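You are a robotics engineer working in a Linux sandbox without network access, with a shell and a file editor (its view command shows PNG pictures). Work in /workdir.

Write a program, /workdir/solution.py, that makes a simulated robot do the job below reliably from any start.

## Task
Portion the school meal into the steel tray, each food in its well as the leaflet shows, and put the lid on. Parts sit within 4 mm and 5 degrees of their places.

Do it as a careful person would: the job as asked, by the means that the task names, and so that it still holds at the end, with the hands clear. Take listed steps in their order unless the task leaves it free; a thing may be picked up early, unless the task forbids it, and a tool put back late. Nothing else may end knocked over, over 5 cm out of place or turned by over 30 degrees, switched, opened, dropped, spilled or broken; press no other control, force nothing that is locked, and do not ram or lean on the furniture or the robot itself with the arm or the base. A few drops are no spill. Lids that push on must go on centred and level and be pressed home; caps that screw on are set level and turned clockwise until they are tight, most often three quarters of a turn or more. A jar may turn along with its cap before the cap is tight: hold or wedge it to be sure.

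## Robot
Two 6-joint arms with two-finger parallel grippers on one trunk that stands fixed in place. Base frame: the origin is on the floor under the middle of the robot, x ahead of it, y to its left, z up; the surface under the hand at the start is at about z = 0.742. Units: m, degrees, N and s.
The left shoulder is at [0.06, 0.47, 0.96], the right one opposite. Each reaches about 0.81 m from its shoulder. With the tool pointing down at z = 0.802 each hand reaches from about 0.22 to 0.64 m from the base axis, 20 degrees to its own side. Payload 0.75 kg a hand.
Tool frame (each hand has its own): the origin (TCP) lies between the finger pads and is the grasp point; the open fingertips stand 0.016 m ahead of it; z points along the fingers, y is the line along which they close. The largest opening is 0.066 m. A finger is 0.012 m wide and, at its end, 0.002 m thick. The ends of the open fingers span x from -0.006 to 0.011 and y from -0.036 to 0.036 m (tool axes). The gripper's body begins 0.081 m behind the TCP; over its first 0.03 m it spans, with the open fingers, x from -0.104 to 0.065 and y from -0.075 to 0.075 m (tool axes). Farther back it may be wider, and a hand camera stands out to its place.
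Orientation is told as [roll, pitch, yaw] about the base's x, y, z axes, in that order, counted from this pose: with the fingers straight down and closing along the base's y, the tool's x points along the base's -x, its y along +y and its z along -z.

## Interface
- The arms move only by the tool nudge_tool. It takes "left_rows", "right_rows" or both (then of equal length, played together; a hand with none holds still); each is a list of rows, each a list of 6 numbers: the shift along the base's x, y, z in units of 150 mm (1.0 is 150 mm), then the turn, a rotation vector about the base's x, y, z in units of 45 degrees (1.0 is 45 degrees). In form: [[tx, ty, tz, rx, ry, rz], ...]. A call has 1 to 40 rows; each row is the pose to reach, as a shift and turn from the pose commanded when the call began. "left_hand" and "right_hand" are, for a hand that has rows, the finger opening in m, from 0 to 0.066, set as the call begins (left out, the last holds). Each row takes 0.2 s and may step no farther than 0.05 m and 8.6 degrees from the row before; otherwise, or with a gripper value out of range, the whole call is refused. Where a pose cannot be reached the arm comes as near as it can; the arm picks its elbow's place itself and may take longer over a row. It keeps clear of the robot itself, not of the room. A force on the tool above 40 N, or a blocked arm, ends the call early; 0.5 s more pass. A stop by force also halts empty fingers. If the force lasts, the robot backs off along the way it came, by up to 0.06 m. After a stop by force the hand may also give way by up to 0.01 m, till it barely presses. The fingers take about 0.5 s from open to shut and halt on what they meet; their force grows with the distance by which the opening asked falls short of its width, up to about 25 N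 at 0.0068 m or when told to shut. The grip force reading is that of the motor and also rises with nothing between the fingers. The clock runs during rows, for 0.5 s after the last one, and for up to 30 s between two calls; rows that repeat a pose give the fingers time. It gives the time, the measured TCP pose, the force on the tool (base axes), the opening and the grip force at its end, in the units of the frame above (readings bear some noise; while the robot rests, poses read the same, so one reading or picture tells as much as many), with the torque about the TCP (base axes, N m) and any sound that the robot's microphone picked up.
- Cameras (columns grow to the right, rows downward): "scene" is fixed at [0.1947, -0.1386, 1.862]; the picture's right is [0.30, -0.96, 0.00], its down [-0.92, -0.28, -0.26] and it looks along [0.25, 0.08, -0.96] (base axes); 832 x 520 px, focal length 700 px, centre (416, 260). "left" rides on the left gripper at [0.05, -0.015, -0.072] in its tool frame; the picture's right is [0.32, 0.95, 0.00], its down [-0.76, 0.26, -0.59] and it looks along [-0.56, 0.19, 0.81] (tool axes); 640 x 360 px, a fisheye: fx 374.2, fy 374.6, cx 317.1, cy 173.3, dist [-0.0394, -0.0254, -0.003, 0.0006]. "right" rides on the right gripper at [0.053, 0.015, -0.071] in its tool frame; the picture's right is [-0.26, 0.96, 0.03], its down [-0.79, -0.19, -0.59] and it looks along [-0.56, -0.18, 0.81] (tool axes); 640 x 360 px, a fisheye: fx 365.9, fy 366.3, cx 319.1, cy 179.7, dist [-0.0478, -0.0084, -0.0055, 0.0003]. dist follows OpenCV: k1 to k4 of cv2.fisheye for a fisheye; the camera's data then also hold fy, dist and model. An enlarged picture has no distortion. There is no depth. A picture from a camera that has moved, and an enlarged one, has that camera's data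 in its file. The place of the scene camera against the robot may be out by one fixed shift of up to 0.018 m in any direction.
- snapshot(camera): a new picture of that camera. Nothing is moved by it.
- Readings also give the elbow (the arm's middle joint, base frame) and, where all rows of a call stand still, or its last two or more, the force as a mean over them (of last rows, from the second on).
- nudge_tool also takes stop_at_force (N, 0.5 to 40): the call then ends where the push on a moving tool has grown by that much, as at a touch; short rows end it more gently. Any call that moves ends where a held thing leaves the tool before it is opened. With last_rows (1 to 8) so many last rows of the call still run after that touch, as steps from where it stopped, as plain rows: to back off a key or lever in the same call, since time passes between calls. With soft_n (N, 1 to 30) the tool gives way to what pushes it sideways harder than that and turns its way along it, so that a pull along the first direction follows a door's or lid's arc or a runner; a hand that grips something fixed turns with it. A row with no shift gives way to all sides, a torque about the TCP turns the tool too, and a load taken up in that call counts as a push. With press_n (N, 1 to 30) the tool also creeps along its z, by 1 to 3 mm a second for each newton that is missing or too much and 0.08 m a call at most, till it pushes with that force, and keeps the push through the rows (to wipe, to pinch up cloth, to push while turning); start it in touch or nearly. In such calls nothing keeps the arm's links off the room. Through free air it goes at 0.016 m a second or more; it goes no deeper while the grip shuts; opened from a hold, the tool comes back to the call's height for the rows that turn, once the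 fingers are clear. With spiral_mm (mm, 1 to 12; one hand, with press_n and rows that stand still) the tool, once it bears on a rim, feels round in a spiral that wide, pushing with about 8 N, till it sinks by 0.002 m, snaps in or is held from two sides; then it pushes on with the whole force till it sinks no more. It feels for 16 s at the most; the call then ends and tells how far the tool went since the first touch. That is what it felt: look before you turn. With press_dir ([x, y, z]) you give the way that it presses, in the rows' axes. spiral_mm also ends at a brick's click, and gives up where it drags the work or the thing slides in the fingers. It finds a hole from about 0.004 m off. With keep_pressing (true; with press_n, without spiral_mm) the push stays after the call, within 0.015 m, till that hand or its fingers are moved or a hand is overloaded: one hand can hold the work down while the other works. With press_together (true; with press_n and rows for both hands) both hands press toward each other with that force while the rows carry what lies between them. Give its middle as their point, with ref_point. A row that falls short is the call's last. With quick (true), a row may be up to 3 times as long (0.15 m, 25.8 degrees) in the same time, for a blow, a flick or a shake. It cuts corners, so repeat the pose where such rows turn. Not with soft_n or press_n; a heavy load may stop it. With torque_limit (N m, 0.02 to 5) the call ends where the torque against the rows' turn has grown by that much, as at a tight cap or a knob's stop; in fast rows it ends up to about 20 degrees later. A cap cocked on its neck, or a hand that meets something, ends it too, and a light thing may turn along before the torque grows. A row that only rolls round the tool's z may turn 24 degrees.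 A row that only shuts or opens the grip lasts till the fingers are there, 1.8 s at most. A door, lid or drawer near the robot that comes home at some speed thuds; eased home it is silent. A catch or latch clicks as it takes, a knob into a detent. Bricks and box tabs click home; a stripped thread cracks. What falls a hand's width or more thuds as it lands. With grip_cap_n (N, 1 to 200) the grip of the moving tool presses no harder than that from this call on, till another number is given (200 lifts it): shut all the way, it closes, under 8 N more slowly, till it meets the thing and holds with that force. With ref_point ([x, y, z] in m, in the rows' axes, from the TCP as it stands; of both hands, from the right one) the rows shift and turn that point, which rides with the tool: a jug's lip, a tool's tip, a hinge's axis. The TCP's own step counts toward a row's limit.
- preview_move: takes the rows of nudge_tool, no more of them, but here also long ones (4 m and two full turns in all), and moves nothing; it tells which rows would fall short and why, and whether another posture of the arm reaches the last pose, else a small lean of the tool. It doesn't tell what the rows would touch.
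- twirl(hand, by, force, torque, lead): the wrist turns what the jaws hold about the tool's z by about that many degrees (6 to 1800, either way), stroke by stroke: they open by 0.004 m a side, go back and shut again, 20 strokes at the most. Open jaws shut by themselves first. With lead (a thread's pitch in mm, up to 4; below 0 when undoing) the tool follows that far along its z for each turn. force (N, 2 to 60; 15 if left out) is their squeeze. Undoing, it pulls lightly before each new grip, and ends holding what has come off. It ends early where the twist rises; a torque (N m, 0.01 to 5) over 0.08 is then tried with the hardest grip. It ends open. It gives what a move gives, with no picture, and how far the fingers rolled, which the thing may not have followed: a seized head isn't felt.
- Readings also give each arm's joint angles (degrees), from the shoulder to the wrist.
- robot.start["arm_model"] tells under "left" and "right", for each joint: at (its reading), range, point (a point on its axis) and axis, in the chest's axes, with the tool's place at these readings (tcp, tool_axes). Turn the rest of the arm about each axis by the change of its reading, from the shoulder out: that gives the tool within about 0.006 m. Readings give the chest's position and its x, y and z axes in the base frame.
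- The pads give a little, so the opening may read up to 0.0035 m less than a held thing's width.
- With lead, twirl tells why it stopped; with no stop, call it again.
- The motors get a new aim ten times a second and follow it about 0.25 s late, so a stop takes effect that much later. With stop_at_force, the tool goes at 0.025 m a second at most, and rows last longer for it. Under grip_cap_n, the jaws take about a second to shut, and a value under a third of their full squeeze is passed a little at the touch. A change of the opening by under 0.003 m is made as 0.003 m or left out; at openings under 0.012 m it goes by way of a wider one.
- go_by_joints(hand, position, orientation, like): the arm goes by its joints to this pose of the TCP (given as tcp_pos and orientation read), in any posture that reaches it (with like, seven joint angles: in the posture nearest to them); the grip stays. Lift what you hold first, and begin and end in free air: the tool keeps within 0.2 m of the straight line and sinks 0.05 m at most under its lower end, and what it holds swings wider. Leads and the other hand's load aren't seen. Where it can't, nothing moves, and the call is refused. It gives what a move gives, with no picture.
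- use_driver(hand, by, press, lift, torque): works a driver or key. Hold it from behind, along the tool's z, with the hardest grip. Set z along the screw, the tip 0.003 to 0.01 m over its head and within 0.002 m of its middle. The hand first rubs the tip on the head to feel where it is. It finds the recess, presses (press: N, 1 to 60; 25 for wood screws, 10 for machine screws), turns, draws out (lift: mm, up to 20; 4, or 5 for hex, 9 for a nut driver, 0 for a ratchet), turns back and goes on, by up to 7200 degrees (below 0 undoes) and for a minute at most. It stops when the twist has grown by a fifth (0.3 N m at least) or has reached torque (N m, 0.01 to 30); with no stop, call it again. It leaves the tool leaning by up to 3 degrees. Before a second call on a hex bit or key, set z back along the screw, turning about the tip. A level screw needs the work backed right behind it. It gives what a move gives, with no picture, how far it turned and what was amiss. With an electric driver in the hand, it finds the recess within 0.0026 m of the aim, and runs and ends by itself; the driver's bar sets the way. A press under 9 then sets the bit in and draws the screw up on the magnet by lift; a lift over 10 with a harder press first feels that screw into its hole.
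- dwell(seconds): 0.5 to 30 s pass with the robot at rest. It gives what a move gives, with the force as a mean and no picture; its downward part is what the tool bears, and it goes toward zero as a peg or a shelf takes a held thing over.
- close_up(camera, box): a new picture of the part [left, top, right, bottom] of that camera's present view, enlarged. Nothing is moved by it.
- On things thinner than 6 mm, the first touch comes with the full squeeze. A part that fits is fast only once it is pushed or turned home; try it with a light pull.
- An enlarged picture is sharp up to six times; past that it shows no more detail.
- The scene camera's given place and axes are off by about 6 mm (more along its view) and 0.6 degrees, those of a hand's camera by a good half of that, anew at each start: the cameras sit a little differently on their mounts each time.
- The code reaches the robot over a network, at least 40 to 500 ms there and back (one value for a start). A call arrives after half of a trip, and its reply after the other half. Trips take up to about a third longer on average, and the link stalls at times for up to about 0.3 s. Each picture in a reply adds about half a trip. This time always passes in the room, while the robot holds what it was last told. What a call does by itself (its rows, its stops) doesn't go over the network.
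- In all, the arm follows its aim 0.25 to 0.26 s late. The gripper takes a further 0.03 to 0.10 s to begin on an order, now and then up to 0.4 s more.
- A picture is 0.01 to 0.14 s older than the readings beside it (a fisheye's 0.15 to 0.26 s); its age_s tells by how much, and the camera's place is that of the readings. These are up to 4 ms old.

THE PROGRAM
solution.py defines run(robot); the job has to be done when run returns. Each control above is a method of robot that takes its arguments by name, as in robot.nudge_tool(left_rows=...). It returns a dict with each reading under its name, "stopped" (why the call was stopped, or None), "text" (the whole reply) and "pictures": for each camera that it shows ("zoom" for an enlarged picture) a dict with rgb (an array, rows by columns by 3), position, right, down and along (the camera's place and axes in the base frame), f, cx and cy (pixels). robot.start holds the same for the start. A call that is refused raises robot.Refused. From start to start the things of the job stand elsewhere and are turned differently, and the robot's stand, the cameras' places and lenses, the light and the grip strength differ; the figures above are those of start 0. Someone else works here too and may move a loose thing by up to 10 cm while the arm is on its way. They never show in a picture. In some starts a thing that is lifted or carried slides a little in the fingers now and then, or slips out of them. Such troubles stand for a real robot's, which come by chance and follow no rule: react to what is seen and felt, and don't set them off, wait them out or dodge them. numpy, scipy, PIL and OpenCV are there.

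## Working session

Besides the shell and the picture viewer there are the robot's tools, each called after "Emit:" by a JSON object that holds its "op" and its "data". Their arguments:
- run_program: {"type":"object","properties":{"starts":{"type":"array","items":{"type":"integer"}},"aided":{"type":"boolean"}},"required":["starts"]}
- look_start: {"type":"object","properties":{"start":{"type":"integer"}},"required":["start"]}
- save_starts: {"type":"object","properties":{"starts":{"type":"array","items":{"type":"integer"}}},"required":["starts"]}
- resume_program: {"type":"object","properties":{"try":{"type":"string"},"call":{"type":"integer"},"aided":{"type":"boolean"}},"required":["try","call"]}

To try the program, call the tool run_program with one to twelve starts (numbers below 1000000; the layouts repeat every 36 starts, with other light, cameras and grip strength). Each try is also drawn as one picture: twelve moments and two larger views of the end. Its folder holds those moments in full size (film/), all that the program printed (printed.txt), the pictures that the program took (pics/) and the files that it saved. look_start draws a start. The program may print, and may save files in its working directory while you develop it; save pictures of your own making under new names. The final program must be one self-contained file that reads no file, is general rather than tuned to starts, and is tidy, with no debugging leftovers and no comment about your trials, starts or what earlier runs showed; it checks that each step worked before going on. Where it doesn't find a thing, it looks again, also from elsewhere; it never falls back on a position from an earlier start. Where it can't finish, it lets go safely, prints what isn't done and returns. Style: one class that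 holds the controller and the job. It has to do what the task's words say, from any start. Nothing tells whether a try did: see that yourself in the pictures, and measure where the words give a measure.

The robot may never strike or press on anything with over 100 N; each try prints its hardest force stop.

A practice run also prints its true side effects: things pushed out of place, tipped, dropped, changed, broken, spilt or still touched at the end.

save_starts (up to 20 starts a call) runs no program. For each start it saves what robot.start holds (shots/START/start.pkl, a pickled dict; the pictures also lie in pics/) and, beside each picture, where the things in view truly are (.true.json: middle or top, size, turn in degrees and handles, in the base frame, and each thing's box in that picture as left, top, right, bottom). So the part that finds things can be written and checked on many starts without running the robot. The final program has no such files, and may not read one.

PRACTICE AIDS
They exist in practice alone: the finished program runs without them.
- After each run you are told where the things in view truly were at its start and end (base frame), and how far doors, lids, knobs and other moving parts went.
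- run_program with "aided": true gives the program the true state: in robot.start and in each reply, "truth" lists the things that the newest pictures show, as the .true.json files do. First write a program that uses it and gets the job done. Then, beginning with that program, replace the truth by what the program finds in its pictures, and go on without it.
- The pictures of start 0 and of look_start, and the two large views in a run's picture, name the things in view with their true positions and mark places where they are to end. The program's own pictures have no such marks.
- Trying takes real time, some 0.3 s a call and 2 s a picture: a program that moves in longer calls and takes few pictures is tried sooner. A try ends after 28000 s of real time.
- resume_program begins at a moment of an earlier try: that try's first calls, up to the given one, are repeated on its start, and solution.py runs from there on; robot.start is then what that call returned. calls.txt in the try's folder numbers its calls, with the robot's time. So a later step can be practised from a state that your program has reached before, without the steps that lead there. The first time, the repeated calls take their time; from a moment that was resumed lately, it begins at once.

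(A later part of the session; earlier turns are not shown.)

```bash
cd /workdir && cat src/d_class.py
```

```text
class MealPacker:
    """Controller and job. A step that can't be done raises RuntimeError."""

    def __init__(self, robot):
        self.robot = robot
        self.reading = robot.start
        self.errors = np.zeros(len(ERROR_SIZE))
        self.aim = {hand: self.read_tcp(hand) for hand in HANDS}
        self.bias = {hand: np.zeros(6) for hand in HANDS}
        self.mount = {hand: inv(self.aim[hand]) @ self.stated_pose(robot.start['pictures'][hand])
                      for hand in HANDS}
        self.gain = {camera: np.ones(3) for camera in HANDS + ('scene',)}
        self.tray = self.pan = self.pan_home = self.lid = None
        self.table_top = self.ground = self.charts = self.skyline = None
        self.foods = []
        self.held = dict.fromkeys(HANDS)  # the thing in each hand, with its pose in the hand's frame
        self.errand, self.mishaps = (None, None), []  # hand and posture: last aimed at, and troubled

    # -------------------------------------------------------------------------------- moving

    def read_tcp(self, hand):
        spin = Rotation.from_euler('xyz', self.reading[hand + '_orientation'], degrees=True)
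        return frame(self.reading[hand + '_tcp_pos'], spin) @ TOOL_DOWN

    def flipped(self, hand):
        return self.reading[hand + '_joint angles'][5] < 0

    def joints(self, hand):
        return inverse(hand, self.read_tcp(hand), self.flipped(hand))

    def gap(self, hand):
        return self.reading[hand + '_finger_gap']

    def arm_errors(self, hand):
        """An arm's joint offsets, the move that sets its base right, and its camera's displacement."""
        offsets, base, camera = self.errors[:-6].reshape(2, 3, 6)[HANDS.index(hand)]
        return offsets, displaced(shift(*SHOULDER[hand]), base) @ shift(*-SHOULDER[hand]), camera

    def pose(self, hand, joints=None):
        """Where the hand truly is, now or at these joint readings."""
        offsets, base, _ = self.arm_errors(hand)
        joints = self.joints(hand) if joints is None else joints
        return base @ forward(hand, joints + offsets) @ TIP

    def joints_for(self, hand, pose, flipped=False):
        offsets, base, _ = self.arm_errors(hand)
        return inverse(hand, inv(base) @ pose @ inv(TIP), flipped, 0.6035) - offsets

    def jump(self, hand, joints):
        """Goes to a posture by the joints, after which the commanded pose is known exactly."""
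        tcp = forward(hand, joints)
        angles = Rotation.from_matrix((tcp @ TOOL_DOWN)[:3, :3]).as_euler('xyz', degrees=True)
        self.reading = self.robot.go_by_joints(
            hand=hand, position=tcp[:3, 3].tolist(), orientation=angles.tolist(),
            like=np.insert(joints, 2, 0).tolist())
        self.aim[hand] = tcp

    def send(self, hand, aims, opening=None, hold=0, **options):
        """Commands these TCP poses in turn and holds the last for so many rows."""
        path, last = [], self.aim[hand]
        for aim in aims:
            step = difference(last, aim)
            path += between(last, aim, int(max(norm(step[:3]) / 0.048, norm(step[3:]) / 8.2)) + 1)
            last = aim
        path += [last] * hold
        if opening is not None:
            options[hand + '_hand'] = float(np.clip(opening, 0, WIDE))
        for first in range(0, len(path), 40):
            part = path[first:first + 40]
            rows = [difference(self.aim[hand], p) / np.repeat([0.15, 45], 3) for p in part]
            options[hand + '_rows'] = np.array(rows).tolist()
            self.reading = self.robot.nudge_tool(**options)
            self.aim[hand] = part[-1]
            if self.reading['stopped'] or 'out of reach' in self.reading['text']:
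                self.aim[hand] = self.read_tcp(hand)
                raise RuntimeError(self.reading['stopped'] or f'the {hand} arm fell short')

    def swing(self, hand, joints, **options):
        """Moves through free air, all joints turning evenly."""
        start = inverse(hand, self.aim[hand], self.flipped(hand))
        end = joints + joint_lag(joints)[0] + self.bias[hand]
        poses = forward(hand, np.linspace(start, end, 21))
        steps = np.array([difference(a, b) for a, b in zip(poses, poses[1:])])
        longest = max(norm(steps[:, :3], axis=1).max() / 0.046, norm(steps[:, 3:], axis=1).max() / 8)
        self.send(hand, forward(hand, np.linspace(start, end, int(20 * longest) + 2)[1:]), **options)

    def track(self, hand, goals, step):
        """Joint angles along straight lines through the goals; None if the arm can't follow them."""
        poses = [self.pose(hand)]
        for goal in goals:
            change = difference(poses[-1], goal)
            count = int(max(norm(change[:3]), norm(change[3:]) / 300) / step) + 1
            poses += between(poses[-1], goal, count)
        path = self.joints_for(hand, np.array(poses), self.flipped(hand))
        steady = np.abs(np.diff(path, axis=0)).max() < 40
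        return path if steady and in_range(path, -JOINT_RESERVE).all() else None

    def glide(self, hand, *goals, step=0.012, hold=1, **options):
        """Moves in straight lines through the goals, leading each joint by its lag on the way."""
        path = self.track(hand, goals, step)
        if path is None:
            raise RuntimeError(f'the {hand} arm has no way to its goal')
        side, aims = np.zeros(6), []
        for before, joints in zip(path, path[1:]):
            side = np.clip(side + (joints - before) / 0.1, -1, 1)
            sag, friction = joint_lag(joints)
            aims.append(joints + sag + side * friction)
        aims += [aims[-1], path[-1] + sag]
        self.send(hand, forward(hand, aims + self.bias[hand]), hold=hold, **options)

    def settle(self, hand, goal, within=0.001, tries=5, **options):
        """Glides to a pose in free air and corrects till the readings agree with it.

        Height counts for less than place, and small corrections are left to the wrist."""
        aim, weights, bias = goal, np.array([1, 1, 0.5]), self.bias[hand]
        for _ in range(tries):
            self.glide(hand, aim, **options)
            pose = self.pose(hand)
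            error = difference(pose, goal)
            size = max(norm(weights * error[:3]), norm(error[3:]) / 1800)
            if size > 0.012:
                raise RuntimeError(f'the {hand} hand did not arrive')
            miss = self.joints_for(hand, aim, self.flipped(hand)) - self.joints(hand)
            self.bias[hand] = np.clip(self.bias[hand] + 0.25 * miss, bias - 0.3, bias + 0.3)
            if size < within:
                break
            lever = pose[:3, 3] - wrist_of(pose)
            left = lever / weights ** 2 * (lever @ error[:3]) / np.sum((lever / weights) ** 2)
            spin = np.degrees(np.cross(lever, error[:3] - left)) + lever * (lever @ error[3:])
            swivel = np.r_[error[:3] - left, spin / (lever @ lever)]
            by_wrist = norm(weights * left) < 0.8 * within and norm(swivel[3:] - error[3:]) < 1.2
            aim = displaced(pose, swivel) if by_wrist else goal
        self.tally.append((_ + 1, *error)) #DEV

    def raised(self, poses, load=None, margin=0.018):
        """A row of hand poses, lifted into an arch that clears everything on the map."""
        points = carry(poses, np.vstack([hand_points(WIDE)] + ([underside(load)] if load else [])))
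        below = self.skyline[cells(points)] / 1000
        heights = poses[:, 2, 3] + np.maximum(below + margin - points[..., 2], 0).max(1)
        heights = np.minimum(np.maximum.accumulate(heights), np.maximum.accumulate(heights[::-1])[::-1])
        return shift(z=heights - poses[:, 2, 3]) @ poses

    def arch(self, hand, end, margin=0.018):
        """Poses that lead over everything on the map to a posture, or to just above it."""
        start = self.joints(hand)
        count = int(np.abs(end - start) @ [0.3, 0.2, 0.2, 0.1, 0.1, 0.13]) + 2
        return self.raised(self.pose(hand, np.linspace(start, end, count)), self.held[hand], margin)

    def travel(self, hand, goal, margin=0.018, flipped=False, **options):
        """Goes over everything on the map to a pose, or to the lowest clear place above it.

        Where the wrist can't turn on the way, it is turned high above the table."""
        end = self.joints_for(hand, goal, flipped)
        self.errand = hand, end
        poses = self.arch(hand, end, margin)
        if flipped != self.flipped(hand) or self.track(hand, poses, 0.035) is None:
            self.glide(hand, *self.arch(hand, np.r_[ALOFT[:3], self.joints(hand)[3:]]), step=0.035)
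            if flipped != self.flipped(hand):
                side = np.array([1, 1, 1, 1, -1, 1])
                self.swing(hand, ALOFT if flipped else ALOFT * side)
                self.jump(hand, ALOFT * side if flipped else ALOFT)
            self.swing(hand, np.r_[ALOFT[:3], end[3:]], hold=1)
            poses = self.arch(hand, end, margin)
        self.glide(hand, *poses, step=0.035, hold=2, **options)

    def wariness(self, hand, joints):
        """A cost for postures like those that have led to trouble."""
        return sum(12 * (np.abs(joints - posture).max(-1) < 15)
                   for which, posture in self.mishaps if which == hand)

    def set_fingers(self, hand, opening, hold=3, **options):
        self.send(hand, [], opening, hold, **options)

    def park(self, hand):
        if np.abs(self.joints(hand) - PARKED).max() > 5:
            self.travel(hand, self.pose(hand, PARKED), margin=0.04)

    # ------------------------------------------------------------------------------- cameras

    @staticmethod
    def stated_pose(picture):
        axes = np.c_[picture['right'], picture['down'], picture['along']]
        return frame(picture['position'], Rotation.from_matrix(axes))

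    def camera_on_hand(self, hand):
        return inv(TIP) @ displaced(self.mount[hand], self.arm_errors(hand)[2])

    def camera_pose(self, view):
        if view.camera == 'scene':
            return displaced(view.stated, self.errors[-6:])
        return self.pose(view.camera, view.joints) @ self.camera_on_hand(view.camera)

    def limbs(self, hand):
        """Convex bodies round the fingers, gripper, forearm and upper arm."""
        points = hand_points(self.gap(hand))
        fingers = (points[:, 2] > -0.08) & (np.abs(points[:, 0]) < 0.04)
        cube = np.transpose(grid(*[(-0.04, 0.04)] * 3))
        wrist, elbow = wrist_of(self.pose(hand)) + cube, self.reading[hand + '_elbow'] + cube
        return [carry(self.pose(hand), points[fingers]), carry(self.pose(hand), points[~fingers]),
                np.r_[wrist, elbow], np.r_[elbow, SHOULDER[hand] + cube]]

    def picture(self, camera, middle=(0, -0.3), half=1.1):
        """An enlarged picture of a window that is given in tangents from the camera's axis."""
        lens = self.robot.start['pictures'][camera]
        size = np.array(np.shape(lens['rgb'])[1::-1])
        aspect = size[1] / size[0] if camera == 'scene' else 0.02
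        corners = np.array(middle) + np.outer([-half, half], [1, aspect])
        if camera != 'scene':
            tangent = norm(corners, axis=1, keepdims=True)
            corners *= np.arctan(tangent) / tangent
        box = np.sort([lens['cx'], lens['cy']] + lens['f'] * corners, 0)
        extent = np.clip(box[1] - box[0], 24, size)
        first = np.clip(box.mean(0) - extent / 2, 0, size - extent)
        reply = self.robot.close_up(camera=camera, box=[int(b) for b in (*first, *first + extent)])
        shot = reply['pictures']['zoom']
        view = SimpleNamespace(camera=camera, raw=np.asarray(shot['rgb'], np.uint8),
                               stated=self.stated_pose(shot), focal=shot['f'],
                               centre=np.array([shot['cx'], shot['cy']]) - 0.5)
        if camera == 'scene':
            view.limbs = self.limbs('left') + self.limbs('right')
        else:
            view.opening = self.gap(camera)
            view.joints = inverse(camera, view.stated @ inv(self.mount[camera]),
                                  self.flipped(camera))
        return self.develop(view)

    def develop(self, view):
        """Gives a picture its true pose and colours, and a mask that leaves the robot out."""
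        view.pose = self.camera_pose(view)
        view.rgb = (view.raw * self.gain[view.camera]).astype(np.float32)
        view.mask = np.ones(view.raw.shape[:2], np.uint8)
        if view.camera == 'scene':
            for limb in view.limbs:
                blank_out(view, limb)
        else:
            view.hand_pose = self.pose(view.camera, view.joints)
            for side in (-1, 1):
                finger = finger_points(view.opening, side, (0, 0.07, 0.085))
                blank_out(view, carry(view.hand_pose, finger))
            view.mask = cv2.erode(view.mask, np.ones((3, 3)), iterations=int(view.focal / 70))
        return view

    def look(self, camera, target, radius):
        """A picture centred on a point, showing about that radius round it."""
        if camera == 'scene':
            eye = displaced(self.stated_pose(self.robot.start['pictures'][camera]), self.errors[-6:])
        else:
            eye = self.pose(camera) @ self.camera_on_hand(camera)
        local = carry(inv(eye), np.array([target]))[0]
        return self.picture(camera, local[:2] / local[2],
                            min(radius / local[2] * (1.6 if camera == 'scene' else 1.1), 1.2))

    def viewpoint(self, hand, target, distance, unlike=None):
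        """Joint angles that show a point to the hand's camera, beside the fingers and from above."""
        bearing = np.degrees(np.arctan2(*(target - SHOULDER[hand])[1::-1]))
        slant, yaw = grid((0, 12, 24, 36, 48), np.arange(-180, 180, 15))
        poses = (level(*target, bearing) @ turn('y', -slant) @ level(0, 0, distance, yaw)
                 @ TOOL_DOWN @ turn('y', 6) @ shift(*-self.camera_on_hand(hand)[:3, 3]))
        joints = self.joints_for(hand, poses)
        cost = slant + 0.1 * np.abs(joints[:, 3]) + 0.03 * np.abs(joints[:, 5])
        cost += 0.05 * np.abs(joints - self.joints(hand)).max(1) + self.wariness(hand, joints)
        if unlike is not None:
            cost += 40 * (np.abs(joints[:, 5] - unlike[5]) < 70)
        usable = (in_range(joints, 3) & (joints[:, 2] > 29) & (joints[:, 4] > 15)
                  & (np.abs(joints[:, 3]) < 100))
        if not usable.any():
            raise RuntimeError(f'the {hand} hand finds no place to look from')
        return joints[np.argmin(np.where(usable, cost, np.inf))]

    def overlook(self, hand, target, radius, distance=0.36, unlike=None):
        self.park(OTHER[hand])
        self.travel(hand, self.pose(hand, self.viewpoint(hand, target, distance, unlike)), margin=0.04)
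        return self.look(hand, target, radius)

    def inspect(self, hand, target, radius):
        """Two pictures from above with the hand turned between them, and one by the scene camera."""
        first = self.overlook(hand, target, radius)
        second = self.overlook(hand, target, radius, unlike=first.joints)
        self.park(hand)
        return [first, second, self.look('scene', target, radius)]

    def scene_pictures(self):
        """The scene camera's whole view, in four enlarged quarters."""
        lens = self.robot.start['pictures']['scene']
        field = np.array([lens['cx'], lens['cy']]) / lens['f']
        return [self.picture('scene', field * quarter, 0.55 * field[0])
                for quarter in product((-0.45, 0.45), repeat=2)]

    # --------------------------------------------------------------------------- calibration

    def calibrate(self):
        """Finds the errors of arms and cameras from features that many pictures have in common."""
        for hand in HANDS:
            self.jump(hand, self.joints(hand))
            self.swing(hand, PARKED)
        views = self.scene_pictures()
        for hand in HANDS:
            for joints in CALIBRATION_POSTURES:
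                self.swing(hand, joints, hold=3, opening=WIDE)
                views.append(self.picture(hand))
            self.swing(hand, PARKED)
        self.solve_errors(views)
        self.balance_colours(views)
        return views

    def solve_errors(self, views):
        matches = self.match_features(views)
        for scale in (0.1, 0.05, 0.03, 0.02, 0.01, 0.006, 0.004, 0.003, 0.002, 0.002, 0.002):
            now, miss, slopes = self.errors, self.ray_misses(views, matches), []
            for nudge in np.diag(ERROR_SIZE):
                self.errors = now + 0.01 * nudge
                slopes.append((self.ray_misses(views, matches) - miss) / 0.01)
            weighted = np.array(slopes) / ((0.002 + scale / 2) * (1 + (miss / scale) ** 2)) ** 2
            step = np.linalg.solve(weighted @ np.transpose(slopes) + np.eye(len(now)),
                                   weighted @ miss + now / ERROR_SIZE)
            self.errors = now - step * ERROR_SIZE
        if np.sum(np.abs(self.ray_misses(views, matches)) < 0.002) < 300:
            raise RuntimeError('the cameras could not be calibrated')

    def balance_colours(self, views):
        """Makes the fingers grey in the hands' pictures, and the scene's colours agree with these."""
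        for hand in HANDS:
            fingers = np.vstack([v.raw[v.mask == 0][::20] for v in views if v.camera == hand]) + 1.0
            self.gain[hand] = 1 / np.median(fingers / fingers.mean(1, keepdims=True), 0)
        self.gain['scene'] = np.ones(3)
        plan = plan_view([self.develop(view) for view in views], *WORK_AREA, 0.01)
        tints, seen = [], True
        for cameras in (HANDS, ('scene',)):
            total = sum(rgb * trust[..., None] for (rgb, trust), view in zip(plan.layers, views)
                        if view.camera in cameras) + 1e-3
            tints.append(total / total.mean(2, keepdims=True))
            seen = seen & (total.min(2) > 10)
        self.gain['scene'] = np.median((tints[0] / tints[1])[seen], 0)
        for view in views:
            self.develop(view)

    @staticmethod
    def match_features(views):
        """Rows of two view numbers and the two rays under which they show the same feature."""
        sift = cv2.SIFT_create(1800, contrastThreshold=0.02, enable_precise_upscale=True)
        found, matches = {}, []
        for i, view in enumerate(views):
            spots, codes = sift.detectAndCompute(cv2.cvtColor(view.raw, cv2.COLOR_RGB2GRAY),
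                                                 view.mask)
            if len(spots) > 10:
                found[i] = (rays(view, np.array([spot.pt for spot in spots])),
                            np.sqrt(codes / codes.sum(1, keepdims=True)))
        for i, j in combinations(found, 2):
            if norm(views[i].pose[:3, 3] - views[j].pose[:3, 3]) < 0.03:
                continue
            distance = 1 - found[i][1] @ found[j][1].T
            nearest = distance.argmin(1)
            best, second = np.partition(distance, 1, axis=1)[:, :2].T
            good = (distance.argmin(0)[nearest] == np.arange(len(best))) & (best < 0.64 * second)
            matches.append(np.c_[np.tile([i, j], (good.sum(), 1)), found[i][0][good],
                                 found[j][0][nearest[good]]])
        return np.vstack(matches)

    def ray_misses(self, views, matches):
        """The angle, in radians, by which each pair of matched rays fails to meet."""
        poses = np.array([self.camera_pose(view) for view in views])
        first, second = poses[matches[:, :2].T.astype(int)]
        a = np.einsum('nij,nj->ni', first[:, :3, :3], matches[:, 2:5])
        b = np.einsum('nij,nj->ni', second[:, :3, :3], matches[:, 5:8])
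        baseline = second[:, :3, 3] - first[:, :3, 3]
        across_a, across_b = np.cross(baseline, a), np.cross(baseline, b)
        return np.sum(across_a * b, 1) / np.sqrt(np.sum(across_a ** 2 + across_b ** 2, 1))
```

```bash
cd /workdir && cat src/e_job.py src/f_slide.py
```

```text
    # ------------------------------------------------------------------------- keeping track

    def chart(self, *left_out):
        """Maps all things but these."""
        things = [self.pan, self.tray] + sorted(self.foods + [self.lid], key=lambda t: t.pose[2, 3])
        chart = relief(self.ground.min(), [thing for thing in things if thing not in left_out])
        self.charts = [grown(np.maximum(chart, self.ground), margin) for margin in MARGINS]
        self.skyline = np.maximum(grown(chart, 18), grown(self.ground, -8))

    def find_vessels(self, views, table=None):
        """Finds lid, tray and pan anywhere on a table of that height, if known, and maps the table."""
        (x, y, z), half = WORK_AREA
        middle, unsure = np.array([x, y, table or z]), 0 if table else 0.01
        lid = locate('lid', [1], views, middle + [0, 0, LID_FOOT], half, (unsure + 0.002, 0.03))
        pan = locate('pan', [0.95, 1.04], views, middle, half, (unsure, 0.04))
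        tray = lid and locate('tray', [lid.scale], views, middle, half, (unsure, 0.02), [lid])
        if not (tray and pan):
            raise RuntimeError('tray, lid and pan were not all found')
        self.lid, self.pan, self.tray = lid, pan, tray
        self.table_top, self.ground = map_table(views, tray.pose[2, 3], [tray, pan, lid])
        self.chart()
        self.say('vessels', *[x for t in (tray, pan, lid) for x in (t.pose[2, 3], t.scale)]) #DEV

    def relocate(self, vessel, pose):
        """Notes a vessel's new pose; the food in it has gone along."""
        spin = yaw_of(inv(vessel.pose) @ pose)
        pose = pose @ turn('z', wrap(spin, PERIOD[vessel.kind]) - spin)
        for food in self.foods:
            if vessel is not self.lid and lies_in(food, vessel):
                food.pose = pose @ inv(vessel.pose) @ food.pose
        vessel.pose = pose
        self.chart()

    def confirm(self, vessel, views=None, hidden_by=(), within=0.005):
        """Makes sure that a vessel has not been moved; gives its pose as the pictures show it."""
        views = views or [self.look('scene', middle_of(vessel), 0.21)]
        seen = fit(vessel, views, (0.004, 0.004, 0.002, 0, 0, 1.5, 0), 0.008,
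                   [*hidden_by, self.lid] if vessel is self.tray else hidden_by)
        self.note(vessel, seen, views) #DEV
        if seen.match < 0.5 or norm((body(seen) - body(vessel))[:, :2], axis=1).mean() > within:
            raise RuntimeError(f'the {vessel.kind} is no longer where it was')
        return seen.pose

    def refind(self, hand, vessel):
        """Measures a vessel afresh, near its last place or else anywhere; gives the pictures."""
        cover = [self.lid] if vessel is self.tray else []
        unsure = (0.003 if vessel is self.lid else 0, 0)
        for _ in range(3):
            views = self.inspect(hand, middle_of(vessel), 0.23)
            foot = vessel.pose[:3, 3]
            enough = 0.33 if vessel is self.lid and lies_in(vessel, self.tray) else 0.52
            found = (locate(vessel.kind, [vessel.scale], views, foot, (0.3, 0.3), unsure, cover, enough)
                     or locate(vessel.kind, [vessel.scale], views + self.scene_pictures(),
                               (*WORK_AREA[0][:2], foot[2]), WORK_AREA[1], unsure, cover))
            if found:
                self.note(vessel, found, None) #DEV
                self.relocate(vessel, found.pose)
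                if norm(found.pose[:3, 3] - foot) < 0.04:
                    return views
        raise RuntimeError(f'the {vessel.kind} was not found')

    def measure(self, food, views, reach=0.006, spread=(0.003, 0.003, 0.0007, 0, 0, 4, 0)):
        """A food as these pictures show it, near its last known pose."""
        def in_front(other, eye):
            return distance(other, food) > 0.03 and norm(middle_of(other) - eye) < norm(middle_of(food) - eye)
        views = [without(view, [f for f in self.foods if in_front(f, view.pose[:3, 3])])
                 for view in views]
        turns = PERIOD[food.kind] > 15 or food.pose[2, 2] < 0.9
        seen = fit(food, views, np.multiply(spread, [1, 1, 1, 1, 1, turns, 1]), reach)
        self.note(food, seen, views) #DEV
        return seen

    def check_served(self, hand, foods):
        """Measures the tray and these foods in it from one place; forgets those that aren't there."""
        unseen, posture = [food for food in foods if not self.covered(food)], None
        for _ in range(2):
            view = self.overlook(hand, middle_of(self.tray), 0.2, 0.33, posture)
            posture, tray = view.joints, self.confirm(self.tray, [view], within=0.008)
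            lower = shift(z=self.tray.pose[2, 3] - tray[2, 3])
            self.relocate(self.tray, lower @ tray)
            for food in list(unseen):
                view = self.look(hand, middle_of(food), 0.08)
                view.pose = lower @ view.pose
                seen = self.measure(food, [view], spread=(0.003, 0.003, 0, 0, 0, 4, 0))
                if seen.match > RECOGNISED and seen.seen > 0.5:
                    food.pose = seen.pose
                    unseen.remove(food)
            if not unseen:
                break
        self.foods = [food for food in self.foods if food not in unseen]

    def covered(self, food):
        return any(lies_in(other, food) and middle_of(other)[2] > middle_of(food)[2] for other in self.foods)

    def missing(self):
        kinds = Counter(kind for kind, *_ in MENU) - Counter(food.kind for food in self.foods)
        return list(kinds.elements())

    def find_in_pan(self):
        """Finds the pan and its food afresh. If someone has moved the pan, its home moves along."""
        self.foods = [food for food in self.foods if not lies_in(food, self.pan)]
        before, views = self.pan.pose, self.refind('left', self.pan)
        if norm((self.pan.pose - before)[:3, 3]) > 0.03:
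            self.pan_home = self.pan.pose @ inv(before) @ self.pan_home
        found = find_foods(self.missing(), self.tray.scale, views,
                           self.pan.pose[:3, 3] + [0, 0, PAN_FLOOR], (0.19, 0.19))
        self.foods += [food for food in found if lies_in(food, self.pan) and food.match > 0.7]
        self.say('found', *['%s %.2f' % (f.kind[:4], f.match) for f in found]) #DEV
        self.chart()
        for kind in self.missing():
            self.foods.append(self.find_stray(kind))
            self.chart()

    def find_stray(self, kind):
        """Looks all over the table for a food that has fallen or been moved, however it lies."""
        table = self.tray.pose[2, 3]
        views = [without(view, self.foods + [self.lid]) for view in self.scene_pictures()]
        spots = patches(kind, views, (*WORK_AREA[0][:2], table + 0.035), WORK_AREA[1])
        spots = [spot for spot in spots if self.table_top[cells(spot)] and self.ground[cells(spot)] == self.ground.min()]
        for spot in spots[:7]:
            hand = min(HANDS, key=lambda hand: norm(spot - SHOULDER[hand]))
            views = [without(view, self.foods) for view in self.inspect(hand, spot, 0.09)]
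            for point in patches(kind, views, spot, (0.04, 0.04), np.arange(-0.02, 0.03, 0.008))[:2]:
                food = tumbled(kind, self.tray.scale, views, point, table)
                self.note(food, food, views) #DEV
                self.say('stray', spot, 'tilt', np.degrees(np.arccos(min(food.pose[2, 2], 1))), off_colour(food, views)) #DEV
                if food.match > 0.66 and food.seen > 1.5 and off_colour(food, views) < 35:
                    return food
        raise RuntimeError(f'the {kind} was not found')

    def survey(self):
        """Finds the vessels and all the food afresh."""
        self.foods = [food for food in self.foods if lies_in(food, self.tray)]
        self.refind('right', self.lid)
        self.refind('right', self.tray)
        if self.foods:
            self.check_served('right', self.foods)
        self.find_in_pan()

    # ----------------------------------------------------------------------- planning the food

    def place_of(self, course):
        _, x, y, z = MENU[course]
        return self.tray.pose @ shift(*np.array([x, y, z + 1000 * WELL_FLOOR]) * self.tray.scale / 1000)

    def effort(self, hand, poses, openings, flipped=False):
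        """The cost of each hand pose, by the arm's posture and by nearness to things on the map."""
        joints = self.joints_for(hand, poses, flipped)
        cost = stretch(hand, wrist_of(inv(self.arm_errors(hand)[1]) @ poses)) + np.abs(joints[..., 5]) / 200
        able = np.isfinite(cost) & in_range(joints) & (np.abs(joints[..., 4]) > 10)
        cost[able] += crowding(self.charts, poses[able], np.broadcast_to(openings, able.shape)[able])
        return np.where(able, cost + self.wariness(hand, joints), np.inf)

    def transfers(self, hand, food, start, ends):
        """The best way to take a food from a pose to each of several others."""
        grips, widths, cost = food_grips(food)
        openings = widths + 0.005
        taking = cost[:, None] + self.effort(hand, start @ grips, openings)
        rows = np.argsort(taking.min(1))[:70]
        putting = self.effort(hand, np.array(ends)[:, None, None] @ grips[rows], openings[rows])
        ways = []
        for end, costs in zip(ends, putting + taking[rows].min(1)[:, None]):
            row, last = np.unravel_index(costs.argmin(), costs.shape)
            grip = grips[rows[row], taking[rows[row]].argmin()]
            ways.append(SimpleNamespace(hand=hand, food=food, cost=costs.min(), grip=grip,
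                                        width=widths[rows[row], 0],
                                        goal=end @ grips[rows[row], last] @ inv(grip)))
        return ways

    def free_places(self, food):
        """Poses on the pan's floor where a food has room."""
        x, y, yaw = grid(*[np.arange(-0.14, 0.14, 0.007)] * 2, np.arange(0, PERIOD[food.kind], 15))
        poses = self.pan.pose @ level(x, y, PAN_FLOOR, yaw)
        edge = carry(poses, 1.1 * carry(inv(food.pose), body(food))[::3])
        return poses[np.all(np.abs(self.charts[-2][cells(edge)] - 1000 * poses[0, 2, 3]) < 1.5, 1)]

    def plan_move(self, food, place):
        """The next transfer that brings a food to its place: directly, or to a spot in the pan
        from which the right hand can fetch it."""
        self.chart(food)
        ways = [self.transfers(hand, food, food.pose, [place])[0] for hand in HANDS]
        free = self.free_places(food)
        left, right = (norm(free[:, :2, 3] - SHOULDER[hand][:2], axis=1) for hand in HANDS)
        for hand, remote in zip(HANDS, (np.maximum(left - 0.03, right), np.abs(right - 0.56))):
            if cheapest(ways).cost > (12 if hand == 'left' else AWKWARD):
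                handiest = np.argsort(remote)[:40 * PERIOD[food.kind] // 15]
                stops = free[handiest[::max(PERIOD[food.kind] // 51, 1)]]
                for way, onward in zip(self.transfers(hand, food, food.pose, stops),
                                       self.transfers('right', food, place, stops)):
                    way.cost = (0.5 if hand == 'left' else 1) * way.cost + onward.cost + 12
                    ways.append(way)
        return cheapest(ways)

    def plan_room(self, wanted, place):
        """The transfer that best clears another food out of the way of one of those wanted."""
        foods, ways = self.foods, []
        for other in [food for food in foods if lies_in(food, self.pan)]:
            self.foods = [food for food in foods if food is not other]
            then = cheapest([self.plan_move(food, place) for food in wanted if food is not other])
            self.foods = foods
            if np.isfinite(then.cost):
                self.chart(other)
                ends = self.free_places(other)
                room = np.min([norm((ends - pose)[:, :3, 3], axis=1) for pose in
                               [then.goal, other.pose] + [food.pose for food in foods]], 0)
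                for way in self.transfers('left', other, other.pose, ends[np.argsort(-room)[:400:5]]):
                    way.cost = 0.3 * way.cost + then.cost + 15
                    ways.append(way)
        return cheapest(ways)

    # ------------------------------------------------------------------------ moving the food

    def gripped(self, hand, reach, spread):
        """Sees how the held food lies in the hand; tells whether it is there."""
        held = self.held[hand]
        view = self.look(hand, carry(self.pose(hand), middle_of(held))[0], 0.07)
        seen = self.measure(thing_at(held.kind, view.hand_pose @ held.pose, held.scale), [view], reach,
                            spread)
        if seen.match > RECOGNISED:
            held.pose = inv(view.hand_pose) @ seen.pose
        return seen.match > RECOGNISED

    def pick(self, way):
        hand, food = way.hand, way.food
        self.chart()
        self.park(OTHER[hand])
        self.travel(hand, food.pose @ way.grip, opening=WIDE)
        self.foods.remove(food)
        seen = self.measure(food, [self.look(hand, middle_of(food), 0.07)], 0.008)
        if seen.match < RECOGNISED:
            raise RuntimeError(f'the {food.kind} is no longer where it was')
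        food.pose = seen.pose
        self.chart()
        grip = food.pose @ way.grip
        openings = np.minimum(way.width + np.array([0.014, 0.011, 0.008, 0.005]), WIDE)
        costs = np.minimum(crowding(self.charts, np.array([grip] * 4), openings), [400, 300, 200, 100])
        across = food.pose[:3, :2] @ way.grip[:2, 1]
        self.settle(hand, shift(*-0.04 * across[2] * across[:2], self.pose(hand)[2, 3] - grip[2, 3] - 0.012) @ grip,
                    0.0015, opening=openings[np.argmin(costs + [0, 3, 9, 25])])
        self.settle(hand, grip)
        self.set_fingers(hand, 0, hold=7, grip_cap_n=GENTLE)
        self.say('shut', way.width, self.gap(hand), self.reading[hand + '_grip_force'], difference(grip, self.pose(hand))) #DEV
        if abs(self.gap(hand) - way.width) > 0.01:
            raise RuntimeError(f'the {food.kind} is not between the fingers')
        held = self.held[hand] = thing_at(food.kind, inv(self.pose(hand)) @ food.pose, food.scale)
        held.pose = shift(y=-middle_of(held)[1]) @ held.pose
        self.gripped(hand, 0.004, (0.001, 0.001, 0.0003, 0, 0, 2, 0))

    def carry_over(self, hand, goal):
        """Brings the held food over its goal, and makes sure of the vessel and of the hold."""
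        held = self.held[hand]
        self.travel(hand, goal @ inv(held.pose))
        vessel = self.tray if lies_in(thing_at(held.kind, goal), self.tray) else self.pan
        self.confirm(vessel, [self.look('scene', middle_of(vessel), 0.21), self.picture(hand)],
                     [thing_at(held.kind, self.pose(hand) @ held.pose, held.scale)])
        spread = np.array([1, 1, 1, 700, 700, 1200, 0]) / 3
        if self.gap(hand) < EMPTY or not any(self.gripped(hand, r, r * spread) for r in (0.006, 0.02)):
            raise RuntimeError(f'the {held.kind} has slipped')

    def set_down(self, hand, goal):
        """Lowers the held food onto its goal and leaves it there."""
        held = self.held[hand]
        pose = shift(z=0.001) @ goal @ inv(held.pose)
        self.settle(hand, shift(z=self.pose(hand)[2, 3] - pose[2, 3] - 0.012) @ pose, 0.0015)
        self.settle(hand, shift(z=0.01) @ pose, 0.0012)
        self.settle(hand, pose, 0.0008)
        self.say('down', difference(pose, self.pose(hand))) #DEV
        self.held[hand] = None
        for wider in (0.0032, 0.0038):
            self.set_fingers(hand, self.gap(hand) + wider, hold=2)
        self.foods.append(thing_at(held.kind, goal, held.scale))
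        self.chart()
        self.glide(hand, shift(z=0.055) @ pose)
        self.set_fingers(hand, WIDE)

    def transfer(self, way):
        """Moves a food as planned and sees how it lies; if that fails, it goes back where it was."""
        self.say('==', way.food.kind, way.hand, way.cost, 'lean %.0f' % np.degrees(np.arccos(-way.grip[2, 2]))) #DEV
        hand = way.hand
        self.pick(way)
        try:
            self.carry_over(hand, way.goal)
            self.set_down(hand, way.goal)
        except RuntimeError:
            if self.held[hand] and self.gap(hand) > EMPTY:
                self.travel(hand, way.food.pose @ inv(self.held[hand].pose))
                self.set_down(hand, way.food.pose)
            raise
        food = self.foods[-1]
        if lies_in(food, self.tray):
            self.check_served(hand, [f for f in self.foods if distance(f, food) < 0.06])
        else:
            seen = self.measure(food, [self.look(hand, middle_of(food), 0.08)])
            food.pose = seen.pose if seen.match > RECOGNISED else food.pose
        if self.missing():
            raise RuntimeError(f'the {self.missing()[0]} does not lie as it was put')

    # ------------------------------------------------------------------ sliding tray and pan

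    def slide_paths(self, vessel, yaws, *ignored):
        """Staying put and all clear ways along which a vessel can slide, as rows of poses.

        The tray may pass under the lid's overhang, and keeps out of the pan's home."""
        self.chart(vessel, self.lid, *self.foods, *ignored)
        blocked = (grown(self.charts[-1], 3) > self.ground.min()).astype(np.uint8)
        if vessel is self.tray:
            blocked[grown(self.ground, 28) > self.ground.min()] = 1
            paint(blocked, underside(thing_at('pan', self.pan_home, self.pan.scale), 1.03), 1)
        on_the_way, rim = blocked.copy(), rim_of(vessel)
        paint(blocked, underside(self.lid, 1.06), 1)
        paint(on_the_way, underside(self.lid, 0.9), 1)
        paint(on_the_way, underside(vessel, 1.03), 0)
        paths, share = [[[vessel.pose] * 8]], np.linspace(0.125, 1, 8)
        for yaw, late in product(yaws, (1, 3)):
            x, y = grid(SLIDES, SLIDES)
            ends = shift(x, y) @ vessel.pose @ turn('z', yaw)
            clear = (self.table_top[cells(carry(ends, 0.7 * rim))].all(1)
                     & ~blocked[cells(carry(ends, rim))].any(1))
            ways = (shift(np.outer(x[clear], share), np.outer(y[clear], share)) @ vessel.pose
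                    @ turn('z', yaw * share ** late))
            paths.append(ways[~on_the_way[cells(carry(ways, rim))].any((1, 2))])
        return np.concatenate(paths)

    def slide_costs(self, vessel, paths):
        """The cost of each path by its length, its turn and how far it ends over the table's edge."""
        change = inv(vessel.pose) @ paths[:, -1]
        borne = self.table_top[cells(carry(paths[:, -1], 0.9 * rim_of(vessel)))].mean(1)
        return 150 * norm(change[:, :3, 3], axis=1) + 0.2 * np.abs(yaw_of(change)) + 100 * (1 - borne)

    def slide_grip(self, vessel, path):
        """Cost, hand and grip of the best way to draw a vessel along a path."""
        grips, cost = vessel_grips(vessel)
        move, arm = difference(vessel.pose, path[-1]), (vessel.pose @ grips - vessel.pose)[:, :3, 3]
        heading = move[:3] / (norm(move[:3]) + 0.01)
        cost = (cost + 300 * norm(np.cross(arm, heading)[:, 2:], axis=1)
                + 5 * abs(move[5]) * norm(arm[:, :2], axis=1) + 150 * np.maximum(-arm @ heading, 0))
        self.chart(vessel)
        ways = []
        for hand in HANDS:
            poses = np.array([vessel.pose, path[3], path[-1]])[:, None] @ grips
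            steady = np.abs(np.diff(self.joints_for(hand, poses), axis=0)).max((0, 2)) < 120
            total = np.where(steady, cost + self.effort(hand, poses, 0.035).max(0), np.inf)
            ways.append((total.min(), hand, grips[total.argmin()]))
        return min(ways, key=lambda way: way[0])

    def slide(self, vessel, path):
        cost, hand, grip = self.slide_grip(vessel, path)
        self.say('slide', vessel.kind, hand, cost, difference(vessel.pose, path[-1]), grip[:3, 3]) #DEV
        if not np.isfinite(cost):
            raise RuntimeError(f'no hold was found on the {vessel.kind}')
        self.chart()
        self.park(OTHER[hand])
        self.travel(hand, vessel.pose @ grip, opening=0.035)
        self.confirm(vessel, [self.look('scene', middle_of(vessel), 0.21), self.picture(hand)])
        self.settle(hand, vessel.pose @ grip, 0.002)
        self.set_fingers(hand, 0, hold=4, grip_cap_n=200)
        self.say('pinch', self.gap(hand), self.reading[hand + '_contact_force']) #DEV
        if not 0.001 < self.gap(hand) < 0.025:
            raise RuntimeError(f'the {vessel.kind} is not between the fingers')
        self.glide(hand, *path @ grip, step=0.008)
        self.say('slid', self.gap(hand), self.reading[hand + '_contact_force']) #DEV
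        self.set_fingers(hand, 0.035)
        self.glide(hand, shift(z=0.05) @ self.pose(hand))
        self.relocate(vessel, path[-1])
        self.refind('left' if vessel is self.pan else 'right', vessel)

    def reach_costs(self, food, things, moves):
        """For each hand, the least cost of gripping a food among things, after each move of them all."""
        grips, widths, cost = food_grips(food)
        chart, hands = relief(self.ground.min(), things), (food.pose @ grips).reshape(-1, 4, 4)
        cost = np.repeat(cost, grips.shape[1]) + crowding(
            [grown(chart, margin) for margin in MARGINS], hands, np.repeat(widths + 0.005, grips.shape[1]))
        wrists = carry(moves, wrist_of(hands[cost < 70]))
        return [np.min(stretch(hand, wrists, 0.006) + cost[cost < 70], 1, initial=300) for hand in HANDS]

    def serving_costs(self, poses, courses):
        """For each pose of the tray, the cost to the right hand of putting these courses in."""
        meal = [thing_at(kind, self.place_of(i), self.tray.scale) for i, (kind, *_) in enumerate(MENU)]
        return sum(self.reach_costs(meal[i], [self.tray] + meal[:i], poses @ inv(self.tray.pose))[1]
                   for i in courses)

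    def fetching_costs(self, poses, wanted=()):
        """For each pose of the pan, the cost of getting its food to the right hand."""
        pan = self.pan
        spots = carry(poses, 0.7 * rim_of(pan))
        left, right = (norm((spots - SHOULDER[hand])[..., :2], axis=2) for hand in HANDS)
        relay = 12 + (np.maximum(np.maximum(left, right).min(1) - 0.585, 0) / 0.009) ** 2
        foods, total = [food for food in self.foods if lies_in(food, pan)], np.zeros(len(poses))
        for food in foods:
            left, right = self.reach_costs(food, [pan] + [f for f in foods if f is not food],
                                           poses @ inv(pan.pose))
            total += np.minimum(right, 0.5 * left + relay) * (1 / len(wanted) if food in wanted else 0.3)
        return total

    def improve(self, vessel, paths, costs, further_cost, count=30):
        """Slides a vessel along the best of these paths, unless that is to stay; tells whether it did.

        further_cost rates things as they stand, and is asked for the most promising places."""
        home, ways = vessel.pose, []
        costs = costs + self.slide_costs(vessel, paths) + 15 * (np.arange(len(paths)) > 0)
        while len(ways) < count and costs.min() < cheapest(ways).cost - 10:
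            i = costs.argmin() if ways else 0
            cost = costs[i] + (0.5 * self.slide_grip(vessel, paths[i])[0] if i else 0)
            if cost < cheapest(ways).cost:
                self.relocate(vessel, paths[i, -1])
                cost += min(further_cost(), 500)
                self.relocate(vessel, home)
            ways.append(SimpleNamespace(cost=cost, path=paths[i]))
            change = inv(paths[i, -1]) @ paths[:, -1]
            alike = (norm(change[:, :3, 3], axis=1) < 0.025) & (np.abs(yaw_of(change)) < 11)
            costs[alike if i else 0] = np.inf
        self.say('improve', vessel.kind, len(paths), len(ways), ways[0].cost, cheapest(ways).cost) #DEV
        if cheapest(ways) is not ways[0]:
            self.slide(vessel, cheapest(ways).path)
        return cheapest(ways) is not ways[0]

    def place_tray(self):
        """Moves the tray if it is ill placed for filling, for the pan to come within reach, or for
        the lid; tells whether it did."""
        tray = self.tray
        pans = self.slide_paths(self.pan, PAN_TURNS, tray)
        fetching = self.fetching_costs(pans[:, -1]) + self.slide_costs(self.pan, pans)
        rims = carry(pans[:, -1], rim_of(self.pan))

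        def further_cost():
            apart = np.any(np.abs(carry(inv(tray.pose), rims)[..., :2]) > half_size(tray)[:2] + 0.016, 2)
            return np.min(fetching[apart.all(1)], initial=fetching[0]) - fetching.min() + self.lid_cost()
        paths = self.slide_paths(tray, TRAY_TURNS)
        served = sum(lies_in(food, tray) for food in self.foods)
        costs = self.serving_costs(paths[:, -1], range(served, len(MENU))) + np.zeros(len(paths))
        has_room = np.any(np.abs(paths[1:, -1] - tray.pose).max((1, 2)) < 1e-6)
        costs[0] += -10 if has_room or served else 75
        return self.improve(tray, paths, costs, further_cost, 40)
```

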